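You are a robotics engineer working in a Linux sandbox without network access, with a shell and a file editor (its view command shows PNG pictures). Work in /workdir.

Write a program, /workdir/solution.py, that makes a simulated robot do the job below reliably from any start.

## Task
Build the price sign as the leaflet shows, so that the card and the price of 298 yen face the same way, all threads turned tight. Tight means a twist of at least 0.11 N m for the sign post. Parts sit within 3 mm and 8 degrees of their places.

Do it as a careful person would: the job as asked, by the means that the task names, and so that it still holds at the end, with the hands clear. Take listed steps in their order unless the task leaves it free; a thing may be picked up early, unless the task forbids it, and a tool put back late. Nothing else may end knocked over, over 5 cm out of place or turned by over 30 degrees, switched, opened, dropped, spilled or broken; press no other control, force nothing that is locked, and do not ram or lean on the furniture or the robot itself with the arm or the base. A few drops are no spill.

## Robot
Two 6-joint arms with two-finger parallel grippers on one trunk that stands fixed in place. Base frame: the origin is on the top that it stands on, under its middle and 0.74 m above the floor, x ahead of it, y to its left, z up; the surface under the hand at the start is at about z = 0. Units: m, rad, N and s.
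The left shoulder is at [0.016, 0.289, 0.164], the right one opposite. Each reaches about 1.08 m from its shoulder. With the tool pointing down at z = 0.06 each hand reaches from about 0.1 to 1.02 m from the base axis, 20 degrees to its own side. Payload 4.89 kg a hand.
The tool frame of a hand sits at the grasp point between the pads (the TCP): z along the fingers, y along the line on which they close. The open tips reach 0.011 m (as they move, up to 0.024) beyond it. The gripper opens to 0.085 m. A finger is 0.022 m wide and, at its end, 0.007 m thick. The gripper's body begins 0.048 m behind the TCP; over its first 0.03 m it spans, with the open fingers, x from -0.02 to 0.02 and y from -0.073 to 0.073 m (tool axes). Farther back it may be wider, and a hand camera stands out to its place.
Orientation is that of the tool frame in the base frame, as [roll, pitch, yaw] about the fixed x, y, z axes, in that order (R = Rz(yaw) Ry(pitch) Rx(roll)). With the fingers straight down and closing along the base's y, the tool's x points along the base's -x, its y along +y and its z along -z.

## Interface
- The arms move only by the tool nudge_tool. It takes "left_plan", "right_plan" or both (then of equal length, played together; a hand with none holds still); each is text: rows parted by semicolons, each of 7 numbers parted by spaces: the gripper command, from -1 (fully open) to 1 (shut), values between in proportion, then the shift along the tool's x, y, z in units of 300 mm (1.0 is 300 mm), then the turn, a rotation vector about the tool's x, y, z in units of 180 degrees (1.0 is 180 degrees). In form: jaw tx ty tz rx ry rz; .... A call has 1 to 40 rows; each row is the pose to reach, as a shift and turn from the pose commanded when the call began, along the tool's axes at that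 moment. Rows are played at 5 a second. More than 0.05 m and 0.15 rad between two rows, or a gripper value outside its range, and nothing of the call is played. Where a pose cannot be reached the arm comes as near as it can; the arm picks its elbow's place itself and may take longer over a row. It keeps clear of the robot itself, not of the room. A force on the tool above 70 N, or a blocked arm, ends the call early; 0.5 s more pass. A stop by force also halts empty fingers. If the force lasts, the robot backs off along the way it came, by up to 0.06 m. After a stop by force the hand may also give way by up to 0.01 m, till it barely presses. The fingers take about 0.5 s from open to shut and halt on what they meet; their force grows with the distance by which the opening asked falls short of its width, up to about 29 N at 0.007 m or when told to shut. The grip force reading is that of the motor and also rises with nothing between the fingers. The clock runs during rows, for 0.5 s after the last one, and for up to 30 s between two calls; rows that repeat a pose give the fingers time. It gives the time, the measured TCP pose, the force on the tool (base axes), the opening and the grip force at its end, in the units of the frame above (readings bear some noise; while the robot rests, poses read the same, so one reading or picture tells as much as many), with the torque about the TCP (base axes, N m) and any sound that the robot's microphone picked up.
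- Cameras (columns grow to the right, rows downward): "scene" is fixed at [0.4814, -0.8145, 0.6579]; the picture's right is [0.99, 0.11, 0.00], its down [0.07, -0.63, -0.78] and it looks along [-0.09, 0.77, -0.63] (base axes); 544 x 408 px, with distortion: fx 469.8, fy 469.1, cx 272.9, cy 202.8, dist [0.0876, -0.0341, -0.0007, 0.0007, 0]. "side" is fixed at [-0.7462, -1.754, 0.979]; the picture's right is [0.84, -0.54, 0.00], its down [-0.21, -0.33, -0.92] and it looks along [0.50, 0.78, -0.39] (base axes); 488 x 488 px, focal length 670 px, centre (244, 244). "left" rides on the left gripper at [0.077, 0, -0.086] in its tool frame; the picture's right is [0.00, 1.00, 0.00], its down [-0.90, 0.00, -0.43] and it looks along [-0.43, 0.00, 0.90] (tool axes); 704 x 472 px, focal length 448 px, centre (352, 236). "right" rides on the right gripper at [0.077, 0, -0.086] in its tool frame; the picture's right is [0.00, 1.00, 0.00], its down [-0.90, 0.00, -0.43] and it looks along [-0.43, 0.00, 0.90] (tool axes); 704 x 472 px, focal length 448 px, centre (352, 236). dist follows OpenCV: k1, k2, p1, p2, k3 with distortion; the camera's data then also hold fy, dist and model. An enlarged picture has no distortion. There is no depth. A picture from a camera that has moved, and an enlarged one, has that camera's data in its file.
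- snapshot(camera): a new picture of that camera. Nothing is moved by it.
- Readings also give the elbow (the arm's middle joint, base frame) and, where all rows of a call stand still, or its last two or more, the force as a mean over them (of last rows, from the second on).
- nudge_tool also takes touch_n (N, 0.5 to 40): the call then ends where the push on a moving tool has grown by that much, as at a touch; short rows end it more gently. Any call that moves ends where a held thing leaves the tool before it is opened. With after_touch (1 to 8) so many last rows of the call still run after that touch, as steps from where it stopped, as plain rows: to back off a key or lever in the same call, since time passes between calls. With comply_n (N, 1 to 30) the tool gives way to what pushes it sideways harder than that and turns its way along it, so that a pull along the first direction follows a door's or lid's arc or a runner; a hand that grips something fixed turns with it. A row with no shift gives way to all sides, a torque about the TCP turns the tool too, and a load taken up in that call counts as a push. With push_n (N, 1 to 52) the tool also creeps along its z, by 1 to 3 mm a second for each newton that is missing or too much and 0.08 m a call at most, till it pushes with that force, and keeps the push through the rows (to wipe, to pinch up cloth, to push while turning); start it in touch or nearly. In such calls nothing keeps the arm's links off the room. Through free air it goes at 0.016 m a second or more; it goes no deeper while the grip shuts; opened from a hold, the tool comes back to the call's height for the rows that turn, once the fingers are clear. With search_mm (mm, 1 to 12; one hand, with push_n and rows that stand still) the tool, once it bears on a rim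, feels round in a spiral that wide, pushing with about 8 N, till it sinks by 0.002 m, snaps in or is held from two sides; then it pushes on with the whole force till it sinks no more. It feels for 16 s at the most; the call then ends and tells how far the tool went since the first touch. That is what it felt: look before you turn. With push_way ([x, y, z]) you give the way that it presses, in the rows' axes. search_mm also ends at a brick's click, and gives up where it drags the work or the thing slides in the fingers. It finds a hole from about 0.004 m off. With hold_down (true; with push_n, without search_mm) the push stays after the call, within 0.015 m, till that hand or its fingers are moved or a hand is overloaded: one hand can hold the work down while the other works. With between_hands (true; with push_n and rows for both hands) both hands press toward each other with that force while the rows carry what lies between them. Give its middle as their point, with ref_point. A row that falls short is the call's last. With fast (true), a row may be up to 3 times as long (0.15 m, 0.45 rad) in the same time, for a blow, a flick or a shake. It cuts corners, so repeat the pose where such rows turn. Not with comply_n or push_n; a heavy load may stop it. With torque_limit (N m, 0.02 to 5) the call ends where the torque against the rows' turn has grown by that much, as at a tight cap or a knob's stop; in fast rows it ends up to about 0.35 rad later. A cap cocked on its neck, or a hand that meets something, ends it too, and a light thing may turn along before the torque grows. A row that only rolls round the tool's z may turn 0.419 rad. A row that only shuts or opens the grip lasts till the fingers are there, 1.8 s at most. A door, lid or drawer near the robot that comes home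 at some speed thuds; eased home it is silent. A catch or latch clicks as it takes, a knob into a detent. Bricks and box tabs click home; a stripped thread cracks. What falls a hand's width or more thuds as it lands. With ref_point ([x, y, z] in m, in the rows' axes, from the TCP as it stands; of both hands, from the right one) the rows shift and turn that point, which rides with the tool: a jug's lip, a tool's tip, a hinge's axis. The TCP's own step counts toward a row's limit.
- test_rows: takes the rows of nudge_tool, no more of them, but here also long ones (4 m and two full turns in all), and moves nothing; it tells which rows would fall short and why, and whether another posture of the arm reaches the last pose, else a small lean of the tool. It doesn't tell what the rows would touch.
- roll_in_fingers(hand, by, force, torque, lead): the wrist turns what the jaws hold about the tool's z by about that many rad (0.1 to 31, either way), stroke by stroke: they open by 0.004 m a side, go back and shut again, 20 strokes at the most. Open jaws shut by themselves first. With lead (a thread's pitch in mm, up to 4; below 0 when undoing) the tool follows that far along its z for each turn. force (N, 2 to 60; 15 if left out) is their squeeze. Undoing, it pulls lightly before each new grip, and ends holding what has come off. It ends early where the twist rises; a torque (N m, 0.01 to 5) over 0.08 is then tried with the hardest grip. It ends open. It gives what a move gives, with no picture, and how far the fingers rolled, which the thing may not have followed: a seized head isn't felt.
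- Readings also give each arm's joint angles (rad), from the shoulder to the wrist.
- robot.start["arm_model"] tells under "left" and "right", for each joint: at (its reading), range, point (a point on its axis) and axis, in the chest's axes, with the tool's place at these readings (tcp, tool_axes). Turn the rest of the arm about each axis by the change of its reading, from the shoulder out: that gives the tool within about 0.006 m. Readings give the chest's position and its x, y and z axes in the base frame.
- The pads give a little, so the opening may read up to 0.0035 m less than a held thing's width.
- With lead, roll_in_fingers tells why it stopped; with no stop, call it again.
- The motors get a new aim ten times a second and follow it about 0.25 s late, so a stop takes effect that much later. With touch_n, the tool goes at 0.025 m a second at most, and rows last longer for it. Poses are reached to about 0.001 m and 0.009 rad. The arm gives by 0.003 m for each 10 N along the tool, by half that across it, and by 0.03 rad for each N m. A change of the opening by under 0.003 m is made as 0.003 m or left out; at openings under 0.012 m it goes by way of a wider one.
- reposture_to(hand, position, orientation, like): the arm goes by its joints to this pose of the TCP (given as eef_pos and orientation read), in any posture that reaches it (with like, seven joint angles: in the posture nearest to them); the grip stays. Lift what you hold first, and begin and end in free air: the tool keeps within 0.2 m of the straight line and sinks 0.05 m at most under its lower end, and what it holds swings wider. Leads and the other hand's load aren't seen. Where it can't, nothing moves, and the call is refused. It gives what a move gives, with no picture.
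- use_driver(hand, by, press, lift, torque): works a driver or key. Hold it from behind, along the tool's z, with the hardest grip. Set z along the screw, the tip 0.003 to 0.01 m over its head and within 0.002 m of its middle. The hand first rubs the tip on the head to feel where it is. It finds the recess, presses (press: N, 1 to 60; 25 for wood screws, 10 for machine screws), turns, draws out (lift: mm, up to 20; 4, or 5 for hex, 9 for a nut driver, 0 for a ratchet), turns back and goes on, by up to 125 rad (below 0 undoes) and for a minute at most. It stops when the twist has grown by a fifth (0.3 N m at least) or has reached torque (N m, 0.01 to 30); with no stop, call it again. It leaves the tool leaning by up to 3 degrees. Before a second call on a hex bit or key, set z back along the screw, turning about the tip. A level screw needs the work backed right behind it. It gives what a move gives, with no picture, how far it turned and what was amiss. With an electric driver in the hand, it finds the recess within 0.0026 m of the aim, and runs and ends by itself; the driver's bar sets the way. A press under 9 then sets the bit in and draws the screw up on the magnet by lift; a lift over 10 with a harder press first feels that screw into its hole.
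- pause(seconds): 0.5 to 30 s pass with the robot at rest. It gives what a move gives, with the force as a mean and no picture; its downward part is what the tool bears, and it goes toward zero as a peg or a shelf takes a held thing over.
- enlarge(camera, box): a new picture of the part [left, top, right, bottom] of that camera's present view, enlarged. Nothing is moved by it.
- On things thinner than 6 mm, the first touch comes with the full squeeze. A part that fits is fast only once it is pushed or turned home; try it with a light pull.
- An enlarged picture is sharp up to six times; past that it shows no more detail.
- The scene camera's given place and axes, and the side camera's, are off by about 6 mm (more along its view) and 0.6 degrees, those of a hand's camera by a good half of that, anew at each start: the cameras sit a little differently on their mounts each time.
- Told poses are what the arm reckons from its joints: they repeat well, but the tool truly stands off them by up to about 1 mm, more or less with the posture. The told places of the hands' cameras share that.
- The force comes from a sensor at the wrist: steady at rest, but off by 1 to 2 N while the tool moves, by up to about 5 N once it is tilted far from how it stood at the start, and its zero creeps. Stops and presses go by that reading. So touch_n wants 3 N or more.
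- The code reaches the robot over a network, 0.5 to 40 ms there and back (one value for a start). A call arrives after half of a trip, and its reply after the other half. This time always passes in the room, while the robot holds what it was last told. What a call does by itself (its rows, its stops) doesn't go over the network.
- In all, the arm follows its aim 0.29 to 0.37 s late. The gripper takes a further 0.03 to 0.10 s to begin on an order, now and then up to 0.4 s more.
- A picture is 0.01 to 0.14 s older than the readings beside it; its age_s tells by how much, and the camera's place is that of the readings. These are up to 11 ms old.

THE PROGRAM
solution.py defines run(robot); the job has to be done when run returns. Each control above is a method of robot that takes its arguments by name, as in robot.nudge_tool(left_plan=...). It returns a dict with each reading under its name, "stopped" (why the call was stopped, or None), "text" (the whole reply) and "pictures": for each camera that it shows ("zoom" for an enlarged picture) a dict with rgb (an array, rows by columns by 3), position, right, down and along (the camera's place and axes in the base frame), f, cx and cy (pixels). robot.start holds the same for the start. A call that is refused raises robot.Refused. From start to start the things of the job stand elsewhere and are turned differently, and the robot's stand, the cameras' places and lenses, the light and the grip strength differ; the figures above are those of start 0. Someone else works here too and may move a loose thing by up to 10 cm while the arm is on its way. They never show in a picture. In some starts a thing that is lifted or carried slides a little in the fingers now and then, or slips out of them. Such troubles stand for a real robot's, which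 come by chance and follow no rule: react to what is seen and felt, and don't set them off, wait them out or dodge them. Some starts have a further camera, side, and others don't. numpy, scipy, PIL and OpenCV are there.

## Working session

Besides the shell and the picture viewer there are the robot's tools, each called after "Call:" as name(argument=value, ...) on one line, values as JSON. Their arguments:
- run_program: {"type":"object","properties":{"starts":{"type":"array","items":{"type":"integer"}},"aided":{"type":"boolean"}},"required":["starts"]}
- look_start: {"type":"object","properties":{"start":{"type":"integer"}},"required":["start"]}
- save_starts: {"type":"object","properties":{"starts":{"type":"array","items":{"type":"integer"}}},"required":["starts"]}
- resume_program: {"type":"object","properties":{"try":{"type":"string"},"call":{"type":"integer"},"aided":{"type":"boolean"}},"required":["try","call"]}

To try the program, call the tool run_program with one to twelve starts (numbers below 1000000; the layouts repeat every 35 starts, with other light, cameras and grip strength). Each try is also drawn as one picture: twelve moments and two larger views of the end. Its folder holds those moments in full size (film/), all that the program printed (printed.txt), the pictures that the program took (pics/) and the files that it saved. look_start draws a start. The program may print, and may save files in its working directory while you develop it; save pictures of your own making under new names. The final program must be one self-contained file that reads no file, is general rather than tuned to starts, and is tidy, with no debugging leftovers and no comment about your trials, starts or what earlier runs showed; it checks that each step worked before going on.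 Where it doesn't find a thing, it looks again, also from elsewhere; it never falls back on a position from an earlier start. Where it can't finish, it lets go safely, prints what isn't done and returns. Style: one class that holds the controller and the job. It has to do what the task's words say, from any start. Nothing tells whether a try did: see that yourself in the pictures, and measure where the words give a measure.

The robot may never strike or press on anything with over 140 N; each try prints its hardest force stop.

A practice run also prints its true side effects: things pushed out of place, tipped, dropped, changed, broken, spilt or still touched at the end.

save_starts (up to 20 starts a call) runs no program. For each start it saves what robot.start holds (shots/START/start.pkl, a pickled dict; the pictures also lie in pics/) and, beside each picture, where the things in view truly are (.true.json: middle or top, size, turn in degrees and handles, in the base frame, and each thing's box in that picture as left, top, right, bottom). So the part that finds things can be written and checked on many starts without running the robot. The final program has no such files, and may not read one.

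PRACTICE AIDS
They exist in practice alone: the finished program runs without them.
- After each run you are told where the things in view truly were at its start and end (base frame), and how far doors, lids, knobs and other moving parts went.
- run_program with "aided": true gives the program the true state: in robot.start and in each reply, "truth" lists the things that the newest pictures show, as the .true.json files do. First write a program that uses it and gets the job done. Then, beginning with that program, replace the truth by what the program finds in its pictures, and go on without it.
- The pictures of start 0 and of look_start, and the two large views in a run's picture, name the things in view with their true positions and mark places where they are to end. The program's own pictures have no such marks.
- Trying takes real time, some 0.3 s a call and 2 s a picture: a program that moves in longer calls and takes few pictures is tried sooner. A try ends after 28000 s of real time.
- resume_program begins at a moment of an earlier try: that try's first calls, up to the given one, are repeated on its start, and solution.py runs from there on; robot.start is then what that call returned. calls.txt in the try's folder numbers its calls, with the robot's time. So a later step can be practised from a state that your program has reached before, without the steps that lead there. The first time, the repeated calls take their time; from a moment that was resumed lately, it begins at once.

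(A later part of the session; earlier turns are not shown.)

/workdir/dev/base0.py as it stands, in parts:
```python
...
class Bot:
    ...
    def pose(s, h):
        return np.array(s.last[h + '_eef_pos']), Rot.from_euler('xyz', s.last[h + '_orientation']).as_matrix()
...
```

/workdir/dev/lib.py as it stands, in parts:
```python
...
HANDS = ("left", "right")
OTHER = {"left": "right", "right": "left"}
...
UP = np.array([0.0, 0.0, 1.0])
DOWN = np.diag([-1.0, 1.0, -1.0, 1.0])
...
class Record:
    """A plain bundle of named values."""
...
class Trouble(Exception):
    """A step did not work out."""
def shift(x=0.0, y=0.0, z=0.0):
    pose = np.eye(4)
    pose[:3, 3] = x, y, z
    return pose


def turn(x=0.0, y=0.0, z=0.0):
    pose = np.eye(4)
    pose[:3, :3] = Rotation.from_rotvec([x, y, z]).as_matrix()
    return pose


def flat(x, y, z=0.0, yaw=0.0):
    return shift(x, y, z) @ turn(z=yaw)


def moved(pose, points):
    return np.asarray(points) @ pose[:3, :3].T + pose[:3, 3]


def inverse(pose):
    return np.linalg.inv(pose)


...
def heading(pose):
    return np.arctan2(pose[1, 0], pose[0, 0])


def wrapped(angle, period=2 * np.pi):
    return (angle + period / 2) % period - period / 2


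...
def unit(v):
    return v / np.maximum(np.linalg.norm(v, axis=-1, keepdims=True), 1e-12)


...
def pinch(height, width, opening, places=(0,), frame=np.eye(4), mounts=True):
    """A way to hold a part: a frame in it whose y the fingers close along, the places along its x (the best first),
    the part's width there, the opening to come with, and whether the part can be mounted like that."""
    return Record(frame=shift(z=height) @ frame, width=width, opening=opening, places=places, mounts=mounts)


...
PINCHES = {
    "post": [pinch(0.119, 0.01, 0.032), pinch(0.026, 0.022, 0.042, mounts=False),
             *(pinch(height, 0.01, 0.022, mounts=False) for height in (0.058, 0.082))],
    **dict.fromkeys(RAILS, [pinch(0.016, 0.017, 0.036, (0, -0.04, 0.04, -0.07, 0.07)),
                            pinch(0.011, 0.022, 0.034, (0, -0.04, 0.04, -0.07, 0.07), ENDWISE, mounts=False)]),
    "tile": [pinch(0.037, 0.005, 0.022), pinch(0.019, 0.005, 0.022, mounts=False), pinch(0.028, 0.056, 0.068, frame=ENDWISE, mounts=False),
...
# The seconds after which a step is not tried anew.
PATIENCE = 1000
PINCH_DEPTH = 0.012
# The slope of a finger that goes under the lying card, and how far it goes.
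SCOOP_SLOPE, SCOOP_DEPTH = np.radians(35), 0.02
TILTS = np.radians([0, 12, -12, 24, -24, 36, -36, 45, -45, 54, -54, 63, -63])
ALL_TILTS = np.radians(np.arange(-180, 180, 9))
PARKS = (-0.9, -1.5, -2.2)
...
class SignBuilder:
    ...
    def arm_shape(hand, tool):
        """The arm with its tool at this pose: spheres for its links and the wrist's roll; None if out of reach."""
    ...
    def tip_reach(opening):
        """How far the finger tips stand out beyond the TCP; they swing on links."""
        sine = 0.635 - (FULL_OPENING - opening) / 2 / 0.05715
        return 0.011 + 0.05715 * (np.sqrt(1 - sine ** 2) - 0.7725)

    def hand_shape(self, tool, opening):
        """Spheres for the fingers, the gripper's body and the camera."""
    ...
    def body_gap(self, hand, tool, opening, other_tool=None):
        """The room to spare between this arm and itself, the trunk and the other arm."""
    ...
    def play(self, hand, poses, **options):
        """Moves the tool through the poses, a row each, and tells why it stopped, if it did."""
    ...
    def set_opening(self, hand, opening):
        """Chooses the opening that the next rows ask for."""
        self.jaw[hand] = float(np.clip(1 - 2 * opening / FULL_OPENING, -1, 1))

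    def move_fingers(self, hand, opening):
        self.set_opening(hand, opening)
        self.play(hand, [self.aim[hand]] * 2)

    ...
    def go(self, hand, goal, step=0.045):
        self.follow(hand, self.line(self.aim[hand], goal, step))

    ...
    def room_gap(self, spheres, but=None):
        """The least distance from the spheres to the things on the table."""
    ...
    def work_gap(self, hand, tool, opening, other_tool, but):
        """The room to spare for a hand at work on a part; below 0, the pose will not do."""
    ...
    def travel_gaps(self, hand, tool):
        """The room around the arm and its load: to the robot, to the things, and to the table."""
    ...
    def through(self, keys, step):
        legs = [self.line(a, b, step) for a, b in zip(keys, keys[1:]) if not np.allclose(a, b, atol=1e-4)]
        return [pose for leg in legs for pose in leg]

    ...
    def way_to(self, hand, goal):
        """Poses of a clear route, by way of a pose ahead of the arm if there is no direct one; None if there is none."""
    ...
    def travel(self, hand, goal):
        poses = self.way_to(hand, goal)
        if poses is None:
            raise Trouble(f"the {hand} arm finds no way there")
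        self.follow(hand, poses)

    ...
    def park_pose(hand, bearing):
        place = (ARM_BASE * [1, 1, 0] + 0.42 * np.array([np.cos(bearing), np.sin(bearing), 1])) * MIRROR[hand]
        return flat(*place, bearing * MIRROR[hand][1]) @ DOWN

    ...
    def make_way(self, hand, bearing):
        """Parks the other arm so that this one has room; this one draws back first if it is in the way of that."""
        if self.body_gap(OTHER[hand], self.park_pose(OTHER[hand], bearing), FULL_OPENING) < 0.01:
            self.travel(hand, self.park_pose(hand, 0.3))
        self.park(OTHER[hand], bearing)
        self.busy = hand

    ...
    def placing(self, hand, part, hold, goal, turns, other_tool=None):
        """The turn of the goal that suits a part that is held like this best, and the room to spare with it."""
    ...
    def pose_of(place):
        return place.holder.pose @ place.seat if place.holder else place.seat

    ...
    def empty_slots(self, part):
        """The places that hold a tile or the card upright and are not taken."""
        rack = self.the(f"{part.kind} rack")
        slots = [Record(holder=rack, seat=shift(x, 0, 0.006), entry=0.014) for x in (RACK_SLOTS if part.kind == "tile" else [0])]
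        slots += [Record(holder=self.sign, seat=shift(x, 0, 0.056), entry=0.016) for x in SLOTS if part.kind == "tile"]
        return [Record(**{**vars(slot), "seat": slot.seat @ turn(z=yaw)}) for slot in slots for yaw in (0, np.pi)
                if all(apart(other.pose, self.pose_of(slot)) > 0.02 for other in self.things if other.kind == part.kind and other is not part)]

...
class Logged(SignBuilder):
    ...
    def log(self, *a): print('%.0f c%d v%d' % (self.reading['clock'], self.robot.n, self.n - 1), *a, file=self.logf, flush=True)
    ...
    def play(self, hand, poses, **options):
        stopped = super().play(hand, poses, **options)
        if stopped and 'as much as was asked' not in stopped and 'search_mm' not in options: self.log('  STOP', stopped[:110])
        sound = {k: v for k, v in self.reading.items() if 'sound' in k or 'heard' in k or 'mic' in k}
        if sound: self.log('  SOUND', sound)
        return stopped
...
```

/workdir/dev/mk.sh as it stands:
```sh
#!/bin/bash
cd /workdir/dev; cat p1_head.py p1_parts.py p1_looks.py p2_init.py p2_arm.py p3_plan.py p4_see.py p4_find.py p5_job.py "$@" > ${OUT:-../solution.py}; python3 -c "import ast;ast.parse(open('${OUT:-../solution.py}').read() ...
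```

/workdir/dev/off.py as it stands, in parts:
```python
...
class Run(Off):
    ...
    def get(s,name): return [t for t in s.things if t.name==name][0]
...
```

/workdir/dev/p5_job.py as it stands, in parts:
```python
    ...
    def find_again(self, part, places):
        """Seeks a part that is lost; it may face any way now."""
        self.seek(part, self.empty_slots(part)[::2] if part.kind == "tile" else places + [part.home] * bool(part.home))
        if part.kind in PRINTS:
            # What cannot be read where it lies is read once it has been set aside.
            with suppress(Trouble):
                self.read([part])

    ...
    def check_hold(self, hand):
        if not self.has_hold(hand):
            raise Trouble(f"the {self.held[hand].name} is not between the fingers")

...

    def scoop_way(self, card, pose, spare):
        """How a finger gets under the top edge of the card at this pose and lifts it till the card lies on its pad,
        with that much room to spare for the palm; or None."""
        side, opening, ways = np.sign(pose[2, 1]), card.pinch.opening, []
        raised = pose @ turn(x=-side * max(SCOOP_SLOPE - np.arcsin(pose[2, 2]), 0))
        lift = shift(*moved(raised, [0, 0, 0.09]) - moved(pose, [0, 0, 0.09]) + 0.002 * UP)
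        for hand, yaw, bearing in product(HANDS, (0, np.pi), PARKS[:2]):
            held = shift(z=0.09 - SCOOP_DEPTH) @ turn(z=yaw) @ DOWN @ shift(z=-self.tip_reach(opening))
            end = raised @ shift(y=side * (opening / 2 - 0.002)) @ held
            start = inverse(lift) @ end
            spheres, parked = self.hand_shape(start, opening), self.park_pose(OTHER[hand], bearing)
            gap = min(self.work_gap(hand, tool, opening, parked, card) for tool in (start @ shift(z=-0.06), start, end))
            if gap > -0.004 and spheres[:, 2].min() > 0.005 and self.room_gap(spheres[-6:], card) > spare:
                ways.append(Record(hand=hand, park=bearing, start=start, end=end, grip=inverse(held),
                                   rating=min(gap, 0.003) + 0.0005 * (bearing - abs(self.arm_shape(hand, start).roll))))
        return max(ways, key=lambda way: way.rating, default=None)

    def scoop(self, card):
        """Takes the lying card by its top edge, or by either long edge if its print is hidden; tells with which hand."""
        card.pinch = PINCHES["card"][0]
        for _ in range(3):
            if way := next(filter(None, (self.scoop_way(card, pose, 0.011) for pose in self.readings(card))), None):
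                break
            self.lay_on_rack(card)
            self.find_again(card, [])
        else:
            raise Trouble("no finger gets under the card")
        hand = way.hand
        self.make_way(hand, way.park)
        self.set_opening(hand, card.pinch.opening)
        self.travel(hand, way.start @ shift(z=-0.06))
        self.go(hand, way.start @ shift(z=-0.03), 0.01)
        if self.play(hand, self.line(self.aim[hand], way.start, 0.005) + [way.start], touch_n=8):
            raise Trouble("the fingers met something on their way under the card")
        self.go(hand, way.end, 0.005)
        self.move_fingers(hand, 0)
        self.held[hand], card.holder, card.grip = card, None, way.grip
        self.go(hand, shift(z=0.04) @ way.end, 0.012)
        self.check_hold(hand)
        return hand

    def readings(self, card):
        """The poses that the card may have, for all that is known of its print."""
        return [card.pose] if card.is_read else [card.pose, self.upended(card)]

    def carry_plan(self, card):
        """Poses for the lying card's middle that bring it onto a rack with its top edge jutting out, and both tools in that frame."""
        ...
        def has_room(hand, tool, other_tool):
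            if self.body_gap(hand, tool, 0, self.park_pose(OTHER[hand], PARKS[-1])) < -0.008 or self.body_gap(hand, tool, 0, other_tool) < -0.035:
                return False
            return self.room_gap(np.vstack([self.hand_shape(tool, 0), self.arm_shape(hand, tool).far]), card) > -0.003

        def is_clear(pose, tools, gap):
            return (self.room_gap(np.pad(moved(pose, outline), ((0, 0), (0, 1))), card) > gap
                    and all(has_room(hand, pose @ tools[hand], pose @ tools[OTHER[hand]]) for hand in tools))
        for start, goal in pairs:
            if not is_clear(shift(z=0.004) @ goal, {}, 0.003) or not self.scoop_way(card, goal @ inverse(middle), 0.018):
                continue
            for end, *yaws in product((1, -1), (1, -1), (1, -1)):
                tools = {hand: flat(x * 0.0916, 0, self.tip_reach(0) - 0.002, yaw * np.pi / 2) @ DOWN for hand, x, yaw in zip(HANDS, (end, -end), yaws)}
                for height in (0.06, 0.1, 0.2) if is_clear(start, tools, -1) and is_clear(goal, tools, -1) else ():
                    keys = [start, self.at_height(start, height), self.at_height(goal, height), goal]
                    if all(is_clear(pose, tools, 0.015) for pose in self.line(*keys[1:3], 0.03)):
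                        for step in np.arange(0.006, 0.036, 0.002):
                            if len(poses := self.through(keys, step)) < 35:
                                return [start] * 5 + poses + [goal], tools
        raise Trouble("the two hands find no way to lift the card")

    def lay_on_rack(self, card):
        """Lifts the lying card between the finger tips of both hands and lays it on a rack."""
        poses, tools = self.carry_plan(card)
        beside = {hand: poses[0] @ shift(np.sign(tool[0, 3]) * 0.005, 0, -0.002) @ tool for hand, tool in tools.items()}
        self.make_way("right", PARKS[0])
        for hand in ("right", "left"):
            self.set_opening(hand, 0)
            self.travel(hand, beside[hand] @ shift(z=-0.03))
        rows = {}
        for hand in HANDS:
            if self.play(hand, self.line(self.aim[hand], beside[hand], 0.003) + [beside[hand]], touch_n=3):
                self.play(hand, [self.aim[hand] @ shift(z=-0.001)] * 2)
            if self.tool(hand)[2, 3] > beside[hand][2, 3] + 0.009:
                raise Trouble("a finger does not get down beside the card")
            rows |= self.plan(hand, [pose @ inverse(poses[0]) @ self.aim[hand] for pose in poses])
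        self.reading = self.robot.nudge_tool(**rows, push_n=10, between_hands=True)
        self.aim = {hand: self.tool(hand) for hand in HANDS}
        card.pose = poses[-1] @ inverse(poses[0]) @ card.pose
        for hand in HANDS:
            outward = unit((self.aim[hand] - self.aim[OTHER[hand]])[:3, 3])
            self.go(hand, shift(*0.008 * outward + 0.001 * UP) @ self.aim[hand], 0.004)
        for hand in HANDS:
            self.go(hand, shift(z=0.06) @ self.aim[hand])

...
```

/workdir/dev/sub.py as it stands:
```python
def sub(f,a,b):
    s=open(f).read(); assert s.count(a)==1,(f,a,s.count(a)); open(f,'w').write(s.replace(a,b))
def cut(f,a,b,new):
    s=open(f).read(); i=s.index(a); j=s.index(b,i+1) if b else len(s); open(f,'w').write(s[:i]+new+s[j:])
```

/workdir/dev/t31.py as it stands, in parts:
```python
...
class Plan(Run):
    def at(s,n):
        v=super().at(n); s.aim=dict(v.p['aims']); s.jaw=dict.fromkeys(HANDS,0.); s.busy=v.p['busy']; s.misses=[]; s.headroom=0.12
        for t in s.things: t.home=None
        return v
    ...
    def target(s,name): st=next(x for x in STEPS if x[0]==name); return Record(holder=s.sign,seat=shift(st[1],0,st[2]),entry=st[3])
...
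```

```bash
cd /workdir/dev; cat > lg3.sh <<'EOF'
#!/bin/bash
for d in /workdir/runs/$1*; do echo "== $(basename $d)"; grep -E "TROUBLE|FAIL|SOUGHT|true card|scooped|RECOVERED|STOP|after l|PUTDOWN" $d/log.txt | cut -d' ' -f3- | sed -E 's/\[[^]]*\] ->/->/; s/true-est/te/; s/ on None//; s/TROUBLE card:/!/; s/SOUGHT card//; s/ o[0-9.]+//g; s/\.0,/,/g; s/\.0\]/]/g; s/(scooped|RECOVERED).*/\1/; s/  +/ /g' | cut -c1-${W:-120} | uniq -f1 | head -${N:-16}; done
EOF
chmod +x lg3.sh; ./lg3.sh 032
```

```text
== 032_start204
v19 RECOVERED
v19 ! DROPPED row 8 from 0.16
v23 -> [0.349 0.18 0.02 ] up -0.15 te [-0.7 -1.2 0.7] tilt 81
v24 after l [439.7 307.0 47.7] F[-7, 7, 18] r [501.7 200.5 48.1] F[2, -8, 12]
v24 true card [0.453 0.244 0.022] 90
v28 -> [0.412 0.225 0.022] up -0.00 te [0.1 -0.0 0] tilt 90
v29 after l [440.3 305.1 48.5] F[-6, 7, 12] r [501.4 201.1 48] F[0, -10, 14]
v29 true card [0.456 0.24 0.022] 90
v33 -> [0.419 0.214 0.023] up -0.00 te [0.3 0.6 -0.1] tilt 90
v34 ! the card is not between the fingers
v38 -> [0.395 0.208 0.021] up 0.00 te [-0.1 -1.0 0] tilt 90
v39 after l [422.2 331.6 45.2] F[-4, 10, 1] r [510.8 168.1 40.1] F[3, -10, 2]
v39 true card [0.466 0.253 0.022] 90
v43 -> [0.424 0.235 0.022] up 0.00 te [-0.3 -0.1 0.3] tilt 90
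v44 ! the card is not between the fingers
v47 -> [0.477 0.262 0.021] up 0.00 te [0.4 -0.9 -0.5] tilt 90
== 032_start206
v19 RECOVERED
v19 ! DROPPED row 12 from 0.18
v22 -> [0.341 0.219 0.022] up -0.05 te [-1.1 -0.4 0.8] tilt 87
v23 ! a finger does not get down beside the card
v27 -> [0.341 0.219 0.023] up -0.05 te [-0.7 0.7 0.8] tilt 87
v28 ! the two hands find no way to lift the card
v32 -> [0.341 0.219 0.023] up -0.06 te [-1.1 0.2 0.7] tilt 87
v33 ! the two hands find no way to lift the card
v37 -> [0.342 0.219 0.024] up -0.06 te [-0.9 1.3 0.6] tilt 87
v38 ! the two hands find no way to lift the card
v41 -> [0.342 0.219 0.022] up -0.06 te [-1.3 -0.0 0.4] tilt 87
v42 ! the two hands find no way to lift the card
v45 -> [0.342 0.219 0.022] up -0.06 te [-1.3 -0.5 0.3] tilt 87
v46 ! the two hands find no way to lift the card
v49 -> [0.342 0.219 0.022] up -0.06 te [-1.1 -0.6 0.5] tilt 87
v50 ! the two hands find no way to lift the card
== 032_start207
v19 RECOVERED
v19 ! DROPPED row 9 from 0.16
v22 -> [0.359 0.353 0.002] up 0.00 te [0.1 0.0 -0.8] tilt 90
v23 after l [489.2 475.0 45] F[-3, 10, 0] r [538.6 301.0 44.7] F[3, -10, 2]
v23 true card [0.513 0.388 0.022] 90
v26 -> [0.555 0.405 0.02 ] up 0.04 te [1.0 0.0 0.6] tilt 90
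v27 ! the card is not between the fingers
v29 -> [0.44 0.376 0.022] up 0.00 te [0.2 0.0 -0.1] tilt 90
v30 ! the card is not between the fingers
v36 -> [0.506 0.392 0.021] up -0.00 te [-0.0 -0.6 0.7] tilt 90
v37 after l [480.7 472.6 45.7] F[-2, 10, 1] r [519.4 295.7 42.5] F[2, -9, 1]
v37 true card [0.499 0.384 0.023] 90
v39 -> [0.455 0.379 0.023] up -0.00 te [-0.4 0.7 -0.8] tilt 90
v40 ! the card is not between the fingers
v43 -> [0.43 0.373 0.022] up -0.00 te [0.2 0.0 -0.1] tilt 90
v44 after l [480.7 474.4 45] F[-2, 10, 1] r [517.4 296.9 42.7] F[2, -9, 2]
== 032_start208
v19 RECOVERED
v19 ! DROPPED row 8 from 0.17
v22 -> [0.385 0.142 0.014] up -0.11 te [-0.0 -0.5 0.3] tilt 85
v23 after l [411.5 290.4 41.4] F[-7, 8, 2] r [546.2 162.4 45.1] F[7, -8, -0]
v23 true card [0.481 0.225 0.023] 92
v25 -> [0.446 0.196 0.023] up 0.00 te [-0.2 1.0 0.5] tilt 90
v26 scooped
v35 RECOVERED
v35 ! DROPPED row 11 from 0.19
v38 -> [0.307 0.102 0.018] up -0.01 te [-0.1 -1.6 0.4] tilt 90
v39 after l [464.7 285.1 43.5] F[-4, 11, 9] r [493.5 174.0 52.7] F[-1, -12, 8]
v39 true card [0.352 0.101 0.018] 90
v42 -> [0.308 0.099 0.019] up 0.00 te [0.5 1.3 -0.5] tilt 90
v43 after l [463.5 294.0 43.5] F[-5, 8, 11] r [491.9 181.3 51] F[-1, -12, 9]
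v43 true card [0.353 0.098 0.018] 90
v46 -> [0.308 0.095 0.019] up -0.00 te [-0.1 1.2 -0.3] tilt 90
== 032_start209
v19 RECOVERED
v19 ! DROPPED row 9 from 0.16
v23 -> [0.297 0.295 0.023] up -0.20 te [-0.1 0.2 0] tilt 78
v24 after l [415.4 422.7 43.8] F[-5, 11, 7] r [463.6 312.1 44.5] F[3, -10, 2]
v24 true card [0.37 0.344 0.015] 107
v28 -> [0.327 0.332 0.002] up 0.28 te [0.0 -0.7 0.1] tilt 107
v29 ! the two hands find no way to lift the card
v32 -> [0.327 0.332 0.001] up 0.29 te [-0.1 -0.4 0.3] tilt 107
v33 ! the two hands find no way to lift the card
v36 -> [0.326 0.332 0.002] up 0.28 te [0.1 -0.3 0.9] tilt 107
v37 ! the two hands find no way to lift the card
v40 -> [0.327 0.332 0.002] up 0.29 te [0.2 -0.3 0.3] tilt 107
v41 ! the two hands find no way to lift the card
v44 -> [0.327 0.332 0.002] up 0.29 te [-0.1 -0.2 0.4] tilt 107
v45 ! the two hands find no way to lift the card
v48 -> [0.327 0.332 0.001] up 0.29 te [0.3 -0.3 0.9] tilt 107
== 032_start210
v19 RECOVERED
v19 ! DROPPED row 10 from 0.17
v22 -> [0.316 0.089 0.02 ] up -0.21 te [0.1 -0.9 0.2] tilt 78
v23 after l [479.8 230.3 43.8] F[0, 10, 4] r [465.6 45.5 43.7] F[-1, -9, -1]
v23 true card [0.475 0.135 0.023] 90
v25 -> [0.43 0.143 0.022] up 0.00 te [-0.2 0.0 -0.1] tilt 90
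v26 ! the card is not between the fingers
v29 -> [0.409 0.151 0.022] up 0.02 te [0.2 1.1 -0.5] tilt 90
v30 ! the card is not between the fingers
v33 -> [0.389 0.163 0.022] up 0.00 te [-0.1 0.0 0.6] tilt 90
v34 ! the card is not between the fingers
v37 -> [0.37 0.176 0.022] up 0.00 te [0.2 0.0 -0.6] tilt 90
v38 ! the card is not between the fingers
v41 -> [0.351 0.189 0.022] up 0.00 te [-0.1 0.0 0.8] tilt 90
v42 ! the two hands find no way to lift the card
v45 -> [0.351 0.19 0.022] up 0.00 te [0.6 0.0 0.8] tilt 90
== 032_start211
v26 RECOVERED
v26 ! DROPPED row 7 from 0.15
v29 -> [0.37 0.358 0. ] up 0.02 te [1.4 -0.6 1.4] tilt 90
v30 after l [456.4 428.5 46.2] F[-2, 10, 1] r [507.2 256.7 45.7] F[2, -11, 2]
v30 true card [0.484 0.343 0.023] 89
v32 -> [0.438 0.335 0.023] up -0.01 te [0.8 0.6 0.5] tilt 90
v33 scooped
v35 ! there is no room to set the card down
v36 PUTDOWN
v45 ! the left arm did not get there (out of reach)
v58 ! the card is nowhere to be seen
v72 TROUBLE gave up the card could not be mounted
```

```bash
cd /workdir/dev; grep -hE "before l" ../runs/032_start204/log.txt ../runs/032_start208/log.txt ../runs/032_start209/log.txt | cut -d' ' -f3- | head -9; sed -n '/v33   scooped/,/v45 TROUBLE/p' ../runs/032_start211/log.txt | cut -c1-140; cat > t47.py <<'EOF'
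from t31 import *
r=Plan('032_start211'); v=r.at(34); p=r.part; h=r.busy; print(h,p.pinch.width,v.p['opening'],p.grip[:3,3],p.grip[2,2]); T=r.target('card'); p.is_read=False
for s in r.empty_slots(p):
    over = shift(z=s.entry + 0.05) @ r.pose_of(s) @ inverse(p.grip)
    print(r.placing(h,p,p,r.pose_of(s),[0]), over[:3,3], bool(r.way_to(h,over)), r.travel_gaps(h,over), r.arm_shape(h,over) and r.arm_shape(h,over).roll)
print(r.aim['right'][:3,3])
r=Plan('032_start210')
for n in (18,19): print(r.at(n).p['opening'])
EOF
python3 t47.py; cat p1_looks.py | sed -n 1,130p
```

```text
v24   before l [346.8 287.2 38.0] F[1.0, 0.0, -0.0] o0.0 r [436.8 116.3 26.6] F[0.0, -0.0, 0.0] o0.0
v29   before l [406.8 331.7 44.8] F[-0.0, 0.0, 0.0] o0.0 r [496.1 158.9 42.2] F[-0.0, -1.0, 0.0] o0.0
v39   before l [402.6 313.9 44.7] F[0.0, 0.0, 1.0] o0.0 r [470.7 133.0 39.8] F[0.0, -2.0, -0.0] o0.0
v48   before l [395.2 329.0 44.8] F[-0.0, 0.0, 1.0] o0.0 r [478.2 155.9 42.4] F[0.0, -1.0, -0.0] o0.0
v57   before l [395.8 329.7 44.9] F[0.0, 0.0, 0.0] o0.0 r [476.7 154.6 42.3] F[-0.0, -1.0, -0.0] o0.0
v66   before l [398.3 329.7 43.9] F[0.0, 0.0, 1.0] o0.0 r [478.0 154.5 41.4] F[-1.0, -2.0, -0.0] o0.0
v23   before l [372.4 248.0 34.8] F[0.0, -0.0, -0.0] o0.0 r [478.1 86.2 26.3] F[-0.0, 0.0, 0.0] o0.0
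v39   before l [346.4 198.7 45.3] F[-1.0, 1.0, -0.0] o0.0 r [357.0 5.8 35.4] F[0.0, 0.0, 0.0] o0.0
v43   before l [346.8 195.9 45.5] F[-0.0, -0.0, 0.0] o0.0 r [357.3 4.5 35.2] F[-0.0, -0.0, 0.0] o0.0
408 c100 v33   scooped l [90.2 839.5 418.9] F[1.0, 0.0, -0.0] o0.0 r [456.5 340.8 125.2] F[1.0, 0.0, 2.0] o4.1
408 c101 v34   held true-est [1.5 -0.1 -5.3] tilt 55
408 c102 v35 TROUBLE card: there is no room to set the card down
410 c105 v36   PUTDOWN
421 c107 v36   lowered 4 left 15.4 
426 c110 v36 SEEK card
426 c110 v36 SEEKHOLDER foot
436 c113 v37   confirm foot ok 1.00/130 w1.00 doubt [0.1 0.1] [3.2 -0.7] true-est [-0.4 1.1 0.5] tilt 0
436 c113 v37 SEEKHOLDER card rack
436 c113 v37   confirm card rack NO 0.00/0 w0.00 doubt [2.0 2.0] [0.0 0.0] 
449 c117 v38   confirm card rack NO 0.64/101 w0.15 doubt [0.2 0.1] [-0.3 -0.4] true-est [1.6 0.4 0.0] tilt 0
449 c117 v38   confirm card rack NO 0.65/101 w0.18 doubt [0.2 0.1] [-0.0 0.0] true-est [1.6 0.4 0.0] tilt 0
449 c117 v38   confirm card rack NO 0.44/120 w0.02 doubt [0.3 0.1] [2.1 0.0] true-est [-54.8 -253.7 0.0] tilt 0
449 c117 v38   confirm card rack NO 0.35/132 w0.00 doubt [0.3 0.1] [-0.0 0.0] true-est [-175.1 -254.0 0.0] tilt 0
457 c119 v39   confirm card rack NO 0.63/163 w0.22 doubt [0.1 0.1] [-0.1 -1.8] true-est [1.4 1.8 0.0] tilt 0
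457 c119 v39   confirm card rack NO 0.63/163 w0.22 doubt [0.1 0.1] [-0.0 0.0] true-est [1.4 1.8 0.0] tilt 0
457 c119 v39   confirm card rack NO 0.44/120 w0.02 doubt [0.3 0.1] [2.1 0.0] true-est [-54.8 -253.7 0.0] tilt 0
457 c119 v39   confirm card rack NO 0.35/132 w0.00 doubt [0.3 0.1] [-0.0 0.0] true-est [-175.1 -254.0 0.0] tilt 0
467 c121 v40   confirm card rack NO 0.72/227 w0.15 doubt [0.1 0.1] [-0.2 -1.5] true-est [1.5 1.5 0.0] tilt 0
467 c121 v40   confirm card rack NO 0.70/227 w0.08 doubt [0.1 0.1] [-0.0 -0.0] true-est [1.5 1.5 0.0] tilt 0
467 c121 v40   confirm card rack NO 0.44/120 w0.02 doubt [0.3 0.1] [2.1 0.0] true-est [-54.8 -253.7 0.0] tilt 0
467 c121 v40   confirm card rack NO 0.35/132 w0.00 doubt [0.3 0.1] [-0.0 0.0] true-est [-175.1 -254.0 0.0] tilt 0
477 c123 v41   confirm card rack ok 0.93/326 w0.88 doubt [0.1 0.1] [-0.2 -1.3] true-est [1.5 1.2 0.0] tilt 0
477 c123 v41   sight 5 38s [('0.35/341', [0.399, 0.238, 0.001], np.float64(0.91))]
510 c125 v42   sight 6 41s [('0.35/341', [0.399, 0.238, 0.001], np.float64(0.91))]
546 c127 v43   sight 7 48s [('0.36/341', [0.399, 0.238, 0.001], np.float64(0.91))]
578 c129 v44   sight 8 50s [('0.34/493', [0.404, 0.239, 0.001], np.float64(0.91))]
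612 c131 v45   sight 9 53s [('0.36/77', [-0.116, -0.247, 0.001], np.float64(0.91))]
646 c132 v45 TROUBLE card: the left arm did not get there (out of reach)
right 0.004 0.0041 [ 0.   -0.    0.09] -1.0
(0, -1.0) [0.5  0.39 0.16] True [-1. -1. -1.] None
(0, -1.0) [0.5  0.39 0.16] True [-1. -1. -1.] None
[0.46 0.34 0.13]
0.0256
0.0256
# What the cameras see of each thing: convex pieces, each with the tint that sets it off and whether it belongs to
# the thing's outline or is a mark on its surface.
def block(length, width, bottom, top, x=0.0):
    return np.unique(list(product((x - length / 2, x + length / 2), (-width / 2, width / 2), (bottom, top))), axis=0)


def rounded(length, width, height, radius):
    """A block with all its edges rounded."""
    insets = radius * (1 - np.cos(np.radians([0, 45, 90])))
    return np.vstack([block(length - 2 * a, width - 2 * a, b, height - b) for a, b in zip(insets, insets[::-1])])


def rings(*sizes, x=0.0):
    """Points on level circles, each given by its diameter and height."""
    angles = np.arange(28) * np.pi / 14
    return np.vstack([np.c_[x + diameter / 2 * np.cos(angles), diameter / 2 * np.sin(angles), np.full(28, z)] for diameter, z in sizes])


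def sheet(left, right, front, back):
    """A patch on the leaflet's slope."""
    return np.array([(x, y, 0.002 + 1.428 * y) for x in (left, right) for y in (front, back)])


def body(tint, *pieces):
    return [(tint, True, piece) for piece in pieces]


def marks(tint, *pieces):
    return [(tint, False, piece) for piece in pieces]


RAIL_BODY = [block(0.21, 0.017, 0, 0.022), *(rings((0.025, 0), (0.025, 0.022), x=x) for x in STUDS)]
STAR = [np.array([(0.03 * np.cos(angle), y, 0.0416 + 0.024 * np.sin(angle)) for angle in ROUND[first::3] + np.pi / 12
                  for y in (-0.002, 0.002)]) for first in range(3)]
LOOKS = {
    "foot": body("dark", rounded(0.26, 0.09, 0.01, 0.003)) + marks("bright", *(rings((0.0062, 0.021), x=x) for x in STUDS)),
    "post": marks("bright", rings((0.022, 0.04)), rings((0.0066, 0.151))),
    "black rail": body("dark", *RAIL_BODY) + marks("dim", *(block(0.038, 0.0054, 0.022, 0.022, x) for x in SLOTS)),
    "red rail": body("red", *RAIL_BODY) + marks("dim", block(0.172, 0.005, 0.022, 0.022)),
    "tile": body("yellow", block(0.036, 0.005, 0, 0.056)) + marks("any", block(0.036, 0.005, 0.056, 0.056)),
    "tube": marks("shiny", rings((0.022, 0.052))) + marks("dark", rings((0.0126, 0.052))) + body("any", rings((0.022, 0), (0.022, 0.052))),
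    "cap": body("red", rings((0.022, 0), (0.022, 0.019), (0.017, 0.0235), (0.006, 0.026))),
    "card": marks("bright", block(0.17, 0.004, 0.09, 0.09)) + body("shiny", block(0.17, 0.004, 0, 0.09)),
    "flag": body("orange", block(0.04, 0.0184, 0, 0.016), *STAR),
    "peg block": body("wood", rounded(0.15, 0.06, 0.012, 0.0015)),
    "tile rack": body("wood", block(0.26, 0.044, 0, 0.02)) + marks("dim", *(block(0.038, 0.0056, 0.02, 0.02, x) for x in RACK_SLOTS)),
    "card rack": body("wood", block(0.2, 0.06, 0, 0.02)),
    "leaflet": marks("ink", sheet(0.059, 0.193, 0.012, 0.036)) + marks("bright", sheet(-0.21, 0.21, 0, 0.184)),
}
LOOKS_LYING = {**LOOKS, "card": body("shiny", block(0.17, 0.004, 0, 0.09)), "tube": body("bright", rings((0.022, 0), (0.022, 0.052))),
               "post": body("bright", rings((0.022, 0), (0.022, 0.04)), rings((0.01, 0.04), (0.01, 0.151)))}
BODY = {kind: pieces[0][0] for kind, pieces in LOOKS.items() if pieces[0][1]}


def looks(kind, pose):
    return (LOOKS if stands(pose) else LOOKS_LYING)[kind]


def resting(kind, *rotations):
    """The poses of a part that rests on the table, turned like this."""
    corners = np.vstack([piece for *_, piece in LOOKS[kind] + LOOKS_LYING[kind]])
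    return [shift(z=-moved(rotation, corners)[:, 2].min()) @ rotation for rotation in rotations]


# How a part may come to rest when it falls over; it can be laid down in the first of these poses.
ON_ITS_BACK = turn(x=-np.pi / 2)
FALLEN = {"post": resting("post", turn(y=1.625)), "tube": resting("tube", turn(y=np.pi / 2)), "cap": resting("cap", turn(y=np.pi / 2)),
          **dict.fromkeys(RAILS, resting("red rail", ON_ITS_BACK, turn(y=0.15))),
          "card": resting("card", *(turn(*slope) @ ON_ITS_BACK for slope in ((0, 0), (0.24, 0), (0, 0.13), (0.65, 0), (1.15, 0)))),
          "flag": resting("flag", turn(x=-0.14) @ ON_ITS_BACK, turn(y=1.33)),
          "tile": resting("tile", *(turn(*slope) @ ON_ITS_BACK for slope in ((0, 0), (0.55, 0), (0, 0.55), (1.1, 0), (0, 1.2), (0, np.pi / 2))))}
# A tile or the card that drops into a slot askew stands on a corner and bears on the slot's end.
COCKED = {kind: [shift(side * corner) @ turn(y=side * angle) @ shift(-side * half) for side in (1, -1) for corner, angle in ways]
          for kind, half, ways in (("tile", 0.018, [(0.0185 * np.cos(2 * angle), angle) for angle in np.radians([10, 21, 33, 45, 57, 68])]),
                                   ("card", 0.085, [(x, np.arctan(0.014 / (x + 0.086))) for x in np.arange(0.002, 0.08, 0.011)]))}
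LAID = {kind: [rests[0] @ turn(z=yaw) for yaw in (0, np.pi)] for kind, rests in FALLEN.items()}
# By the width that it is held across: how a fallen rail, or the card that is upside down, has to lean when it is let go,
# to tip on by a quarter turn.
TIPPED = {width: [shift(z=0.02) @ rest for rest in resting(kind, *(turn(x=angle) for angle in np.radians(angles)))]
          for kind, width, angles in (("red rail", 0.022, (38, -38)), ("red rail", 0.017, (123, -123)), ("card", 0.004, (-122,)))}
FAINT = 0.03
# The least and the most redness, yellowness and brightness (the table's is 1) of each tint.
COLOURS = {"red": ((0.27, -0.1, 0.2), (1, 0.13, 1.1)), "orange": ((0.22, 0.14, 0.2), (1, 0.6, 1.1)),
           "yellow": ((-0.05, 0.26, 0.4), (0.15, 1, 2)), "wood": ((0.045, 0.075, 0.55), (0.16, 0.25, 1.5)),
           "dark": ((-0.06, -0.08, 0), (0.05, 0.04, 0.62)), "ink": ((-0.06, -0.08, 0), (1, 0.08, 0.62)),
           **dict.fromkeys(("bright", "shiny"), ((-0.05, -0.1, 1.16), (0.07, 0.08, 9)))}
# What stands on the table and how many of it, in the order in which it is looked for.
STOCK = {"foot": 1, "tile rack": 1, "card rack": 1, "peg block": 1, "red rail": 1, "black rail": 1, "leaflet": 1,
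         "post": 2, "flag": 1, "cap": 2, "tube": 2}
TABLE = (-0.2, -0.7), (0.72, 0.68)
FAR_SIDE = (0.25, -0.7), TABLE[1]
CELL = 0.002
# Where the right hand's camera first looks down from (x, y, yaw), and the parts of its picture that show the fingers.
SURVEY = (0.24, -0.02, 0.4), (0.42, -0.05, 0), (0.4, -0.4, 0), (0.27, -0.34, 0)
FINGER_WINDOWS = (0, 295, 264, 472), (440, 295, 704, 472)
SURE = 0.55
# Points on the printed part of a face, in rows from the top.
PRINTS = {kind: np.stack(np.meshgrid(np.linspace(-half, half, 25), -front, np.linspace(top, bottom, 33), indexing="ij"), -1)[:, 0].swapaxes(0, 1)
          for kind, (half, front, top, bottom) in {"tile": (0.016, 0.0026, 0.054, 0.017), "card": (0.08, 0.0035, 0.085, 0.025)}.items()}
# Points on a rail's top, in rows along its slots.
PRINTS.update(dict.fromkeys(RAILS, np.array([[(slot + x, y, 0.022) for slot in SLOTS for x in np.linspace(-0.014, 0.014, 8)]
                                             for y in np.linspace(-0.006, 0.006, 13)])))
MARKS = "2", "5", "8", "9", "yen"
GLYPHS = np.array([[[sign == "#" for sign in glyph] for glyph in row.split()] for row in """\
    ...#####...  .#########.  ...#####...  ...#####...  ...........
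    .#########.  .#########.  .#########.  ..########.  ...........
    .##########  .####......  ##########.  .##########  ...........
    #####..####  .###.......  ####...####  .####..####  ...........
    #####..####  .########..  ####..#####  #####..####  ###########
    .#....#####  .#########.  .#########.  #####..####  ##..###..##
    ......####.  .####.#####  .########..  .##########  ##...#...##
    .....####..  .......####  ##########.  .##########  ##...#...##
    ....#####..  .......####  ####...####  ...########  ###########
    ..#####....  ####...####  ####..#####  .......####  ###########
    ..####.....  #####..####  ####..#####  .####..####  ##.......##
    .##########  ###########  ##########.  .####.#####  ##.......##
    ###########  .#########.  .#########.  .#########.  ##......###
    ###########  ..#######..  ..#######..  ..#######..  ##.....####""".splitlines()], float).swapaxes(0, 1)

# A finger as boxes (length, distance from the pad's face, width, back and front end behind the tip) ...
FINGER = [(0.0235, -0.0004, 0.008, 0.04, -0.0008), (0.022, 0.002, 0.02, 0.08, 0.01), (0.042, 0.002, 0.07, 0.1, 0.039)]
# ... and the edges that the camera sees of it when it is fully open (mm).
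FINGER_EDGES = [("dark", (10.16, 43.8, 9.05), (10.16, 48.1, 9.05)),
                ("dark", (-6, 42.6, 11.25), (6, 42.6, 11.25)),
                ("dark", (-10.97, 42.633, -22.75), (-10.97, 42.606, 5.25)),
                ("dark", (10.97, 49.175, 6.25), (10.97, 49.18, 0.25)),
                ("bright", (10.97, 49.184, -3.75), (10.97, 49.204, -23.75)),
                ("bright", (10.97, 48.64, -26.14), (10.97, 45.14, -26.14))]
```

```bash
cd /workdir/dev; cat > e5.py <<'EOF'
from sub import *
f='p5_job.py'
cut(f,"    def scoop_way(self, card, pose, spare):","    def readings(self, card):",'''    def scoop_way(self, card, pose, spare):
        """How a finger gets under the top edge of the card at this pose and lifts it till the card lies on its pad,
        with that much room to spare for the palm; or None."""
        side, ways = np.sign(pose[2, 1]), []
        raised = pose @ turn(x=-side * max(SCOOP_SLOPE - np.arcsin(pose[2, 2]), 0))
        lift = shift(*moved(raised, [0, 0, 0.09]) - moved(pose, [0, 0, 0.09]) + 0.002 * UP)
        for hand, yaw, bearing in product(HANDS, (0, np.pi), PARKS[:2]):
            held = shift(z=0.09 - SCOOP_DEPTH) @ turn(z=yaw) @ DOWN @ shift(z=-self.tip_reach(SCOOP_OPENING))
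            end = raised @ shift(y=side * (SCOOP_OPENING / 2 - 0.002)) @ held
            under = inverse(lift) @ end
            start = shift(*0.01 * unit(pose[:3, 2] * [1, 1, 0])) @ under
            way = Record(hand=hand, park=bearing, start=start, under=under, end=end, grip=inverse(held), pinch=card.pinch)
            spheres = np.vstack([self.hand_shape(tool, SCOOP_OPENING)[-6:] for tool in (start, under)])
            parked = self.park_pose(OTHER[hand], bearing)
            gap = min(self.work_gap(hand, tool, SCOOP_OPENING, parked, card) for tool in (start @ shift(z=-0.06), start, under, end))
            if (gap > -0.004 and self.hand_shape(under, SCOOP_OPENING)[:, 2].min() > 0.005 and self.room_gap(spheres, card) > spare
                    and any(self.placing(hand, card, way, self.pose_of(slot), [0], parked)[1] > 0 for slot in self.empty_slots(card))):
                way.rating = min(gap, 0.003) + 0.0005 * (bearing - abs(self.arm_shape(hand, start).roll))
                ways.append(way)
        return max(ways, key=lambda way: way.rating, default=None)

    def scoop(self, card):
        """Takes the lying card by its top edge, or by either long edge if its print is hidden; tells with which hand."""
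        card.pinch = PINCHES["card"][0]
        for _ in range(3):
            if way := next(filter(None, (self.scoop_way(card, pose, 0.011) for pose in self.readings(card))), None):
                break
            self.lay_on_rack(card)
            self.find_again(card, [])
        else:
            raise Trouble("no finger gets under the card")
        hand = way.hand
        self.make_way(hand, way.park)
        self.set_opening(hand, SCOOP_OPENING)
        self.travel(hand, way.start @ shift(z=-0.06))
        if self.play(hand, self.through([self.aim[hand], way.start, way.under], 0.005) + [way.under], touch_n=8):
            raise Trouble("the fingers met something on their way under the card")
        self.go(hand, way.end, 0.005)
        self.move_fingers(hand, 0)
        self.held[hand], card.holder, card.grip = card, None, way.grip
        self.go(hand, shift(z=0.04) @ way.end, 0.012)
        self.check_hold(hand)
        return hand

''')
sub(f,'''            if self.body_gap(hand, tool, 0, self.park_pose(OTHER[hand], PARKS[-1])) < -0.008 or self.body_gap(hand, tool, 0, other_tool) < -0.035:
                return False
            return self.room_gap(np.vstack([self.hand_shape(tool, 0), self.arm_shape(hand, tool).far]), card) > -0.003
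''','''            alone, paired = (self.body_gap(hand, tool, CLAMP_OPENING, other) for other in (self.park_pose(OTHER[hand], PARKS[-1]), other_tool))
            return alone > -0.008 and paired > -0.035 and self.room_gap(
                np.vstack([self.hand_shape(tool, CLAMP_OPENING), self.arm_shape(hand, tool).far]), card) > -0.003
''')
sub(f,'''            for end, *yaws in product((1, -1), (1, -1), (1, -1)):
                tools = {hand: flat(x * 0.0916, 0, self.tip_reach(0) - 0.002, yaw * np.pi / 2) @ DOWN for hand, x, yaw in zip(HANDS, (end, -end), yaws)}
''','''            for end, *yaws in product((0.096, -0.096), (0, np.pi), (0, np.pi)):
                tools = {hand: flat(x, 0, self.tip_reach(CLAMP_OPENING) - 0.002, yaw) @ DOWN for hand, x, yaw in zip(HANDS, (end, -end), yaws)}
''')
sub(f,"            self.set_opening(hand, 0)\n            self.travel(hand, beside","            self.set_opening(hand, CLAMP_OPENING)\n            self.travel(hand, beside")
sub(f,'"""Lifts the lying card between the finger tips of both hands and lays it on a rack."""','"""Clamps the lying card between the sides of the finger tips of both hands and lays it on a rack."""')
sub(f,"push_n=10, between_hands","push_n=8, between_hands")
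sub('p1_parts.py','''# The slope of a finger that goes under the lying card, and how far it goes.
SCOOP_SLOPE, SCOOP_DEPTH = np.radians(35), 0.02
''','''# The slope of a finger that goes under the lying card, and how far it goes.
SCOOP_SLOPE, SCOOP_DEPTH = np.radians(35), 0.02
SCOOP_OPENING, CLAMP_OPENING = 0.03, 0.02
''')
EOF
python3 e5.py; OUT=lib.py ./mk.sh x_log.py; cat > t47.py <<'EOF'
from t31 import *
for run,n in (('031_start204',24),('031_start200',36),('031_start201',23),('031_start201',44),('031_start202',24),('031_start205',28),('032_start204',24),('032_start206',23),('032_start207',23),('032_start208',23),('032_start208',39),('032_start209',24),('032_start209',29),('032_start210',23),('032_start210',42),('032_start211',30)):
  r=Plan(run); v=r.at(n); r.held=dict.fromkeys(HANDS); p=r.get('card'); p.is_read=p.pose[2,1]<0; p.pinch=PINCHES['card'][0]; t=time.time()
  print(run,n,[bool(r.scoop_way(p,q,0.011)) for q in r.readings(p)],end=' ')
  try: poses,tools=r.carry_plan(p); print(len(poses),poses[0][:3,3],poses[-1][:3,3],'%.0f'%np.degrees(wrapped(heading(poses[-1])-heading(poses[0]))),[int(np.sign(t[0,3]*t[0,0])) for t in tools.values()],'%.0fs'%(time.time()-t))
  except Trouble as e: print(e,'%.0fs'%(time.time()-t))
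EOF
python3 t47.py; python3 t46.py 2>&1 | grep -E "start|carry|two hands|scoop"
```

```text
031_start204 24 [False] 37 [0.41 0.24 0.02] [0.47 0.25 0.02] -4 [1, -1] 0s
031_start200 36 [False] 40 [0.49 0.1  0.  ] [0.45 0.16 0.02] 1 [1, -1] 0s
031_start201 23 [False] 38 [0.4  0.15 0.01] [0.49 0.23 0.02] 3 [1, -1] 0s
031_start201 44 [False] 40 [0.42 0.26 0.02] [0.49 0.23 0.02] 1 [1, -1] 0s
031_start202 24 [False] 39 [0.43 0.13 0.01] [0.54 0.25 0.02] -4 [1, -1] 0s
031_start205 28 [True] the two hands find no way to lift the card 2s
032_start204 24 [False] 39 [0.39 0.2  0.01] [0.47 0.25 0.02] 2 [1, -1] 0s
032_start206 23 [False] the two hands find no way to lift the card 1s
032_start207 23 [False] 40 [0.4  0.36 0.  ] [0.51 0.39 0.02] 3 [1, -1] 0s
032_start208 23 [False] 39 [0.42 0.17 0.01] [0.51 0.24 0.02] -5 [1, -1] 0s
032_start208 39 [False] 38 [0.35 0.1  0.02] [0.51 0.25 0.02] 7 [1, -1] 0s
032_start209 24 [False] 37 [0.34 0.31 0.01] [0.44 0.37 0.02] 8 [1, -1] 0s
032_start209 29 [False] the two hands find no way to lift the card 1s
032_start210 23 [False] 37 [0.36 0.09 0.01] [0.51 0.14 0.02] -5 [1, -1] 0s
032_start210 42 [False] the two hands find no way to lift the card 1s
032_start211 30 [False] 36 [0.41 0.36 0.  ] [0.52 0.44 0.02] -5 [1, -1] 0s
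028_start108 3 24s 104
    scoop [False]
    carry 34 [0.44 0.23 0.01] [0.43 0.31 0.02] 17 [np.float64(-0.026), np.float64(-0.026)] 1s
028_start114 3 18s 103
    scoop [False]
    carry 36 [0.59 0.2  0.01] [0.56 0.25 0.02] -4 [np.float64(-0.026), np.float64(-0.026)] 0s
028_start124 3 22s 90
    scoop [False, False]
    carry 35 [0.42 0.32 0.01] [0.49 0.37 0.02] 17 [np.float64(-0.026), np.float64(-0.026)] 0s
028_start136 3 20s 105
    scoop [False]
    carry 34 [0.49 0.33 0.02] [0.46 0.34 0.02] 5 [np.float64(-0.026), np.float64(-0.026)] 0s
029_start157 3 21s 90
    scoop [False]
    carry 32 [0.48 0.32 0.02] [0.51 0.31 0.02] -3 [np.float64(-0.026), np.float64(-0.026)] 0s
```

```bash
cd /workdir/dev; cat > e5.py <<'EOF'
from sub import *
f='p5_job.py'
sub(f,'''            for end, *yaws in product((0.096, -0.096), (0, np.pi), (0, np.pi)):
                tools = {hand: flat(x, 0, self.tip_reach(CLAMP_OPENING) - 0.002, yaw) @ DOWN for hand, x, yaw in zip(HANDS, (end, -end), yaws)}
''','''            for *yaws, end in product((0, np.pi), repeat=3):
                tools = {hand: turn(z=end + side) @ flat(-0.096, 0, self.tip_reach(CLAMP_OPENING) - 0.002, yaw) @ DOWN
                         for hand, side, yaw in zip(HANDS, (0, np.pi), yaws)}
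''')
EOF
python3 e5.py; OUT=lib.py ./mk.sh x_log.py; python3 t47.py | cut -c1-110; ./mk.sh x_log.py x_drop.py x_card.py; sed -i 's/^PATIENCE = 1000/PATIENCE = 650/' ../solution.py
```

```text
031_start204 24 [False] 37 [0.41 0.24 0.02] [0.47 0.25 0.02] -4 [1, 1] 0s
031_start200 36 [False] 40 [0.49 0.1  0.  ] [0.45 0.16 0.02] 1 [1, 1] 0s
031_start201 23 [False] 38 [0.4  0.15 0.01] [0.49 0.23 0.02] 3 [1, 1] 0s
031_start201 44 [False] 40 [0.42 0.26 0.02] [0.49 0.23 0.02] 1 [1, 1] 0s
031_start202 24 [False] 39 [0.43 0.13 0.01] [0.54 0.25 0.02] -4 [1, -1] 0s
031_start205 28 [True] the two hands find no way to lift the card 2s
032_start204 24 [False] 39 [0.39 0.2  0.01] [0.47 0.25 0.02] 2 [1, 1] 0s
032_start206 23 [False] the two hands find no way to lift the card 1s
032_start207 23 [False] 40 [0.4  0.36 0.  ] [0.51 0.39 0.02] 3 [1, 1] 0s
032_start208 23 [False] 39 [0.42 0.17 0.01] [0.51 0.24 0.02] -5 [1, -1] 0s
032_start208 39 [False] 38 [0.35 0.1  0.02] [0.51 0.25 0.02] 7 [1, 1] 0s
032_start209 24 [False] 37 [0.34 0.31 0.01] [0.44 0.37 0.02] 8 [1, 1] 0s
032_start209 29 [False] the two hands find no way to lift the card 1s
032_start210 23 [False] 37 [0.36 0.09 0.01] [0.51 0.14 0.02] -5 [1, 1] 0s
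032_start210 42 [False] the two hands find no way to lift the card 1s
032_start211 30 [False] 36 [0.41 0.36 0.  ] [0.52 0.44 0.02] -5 [1, 1] 0s
```

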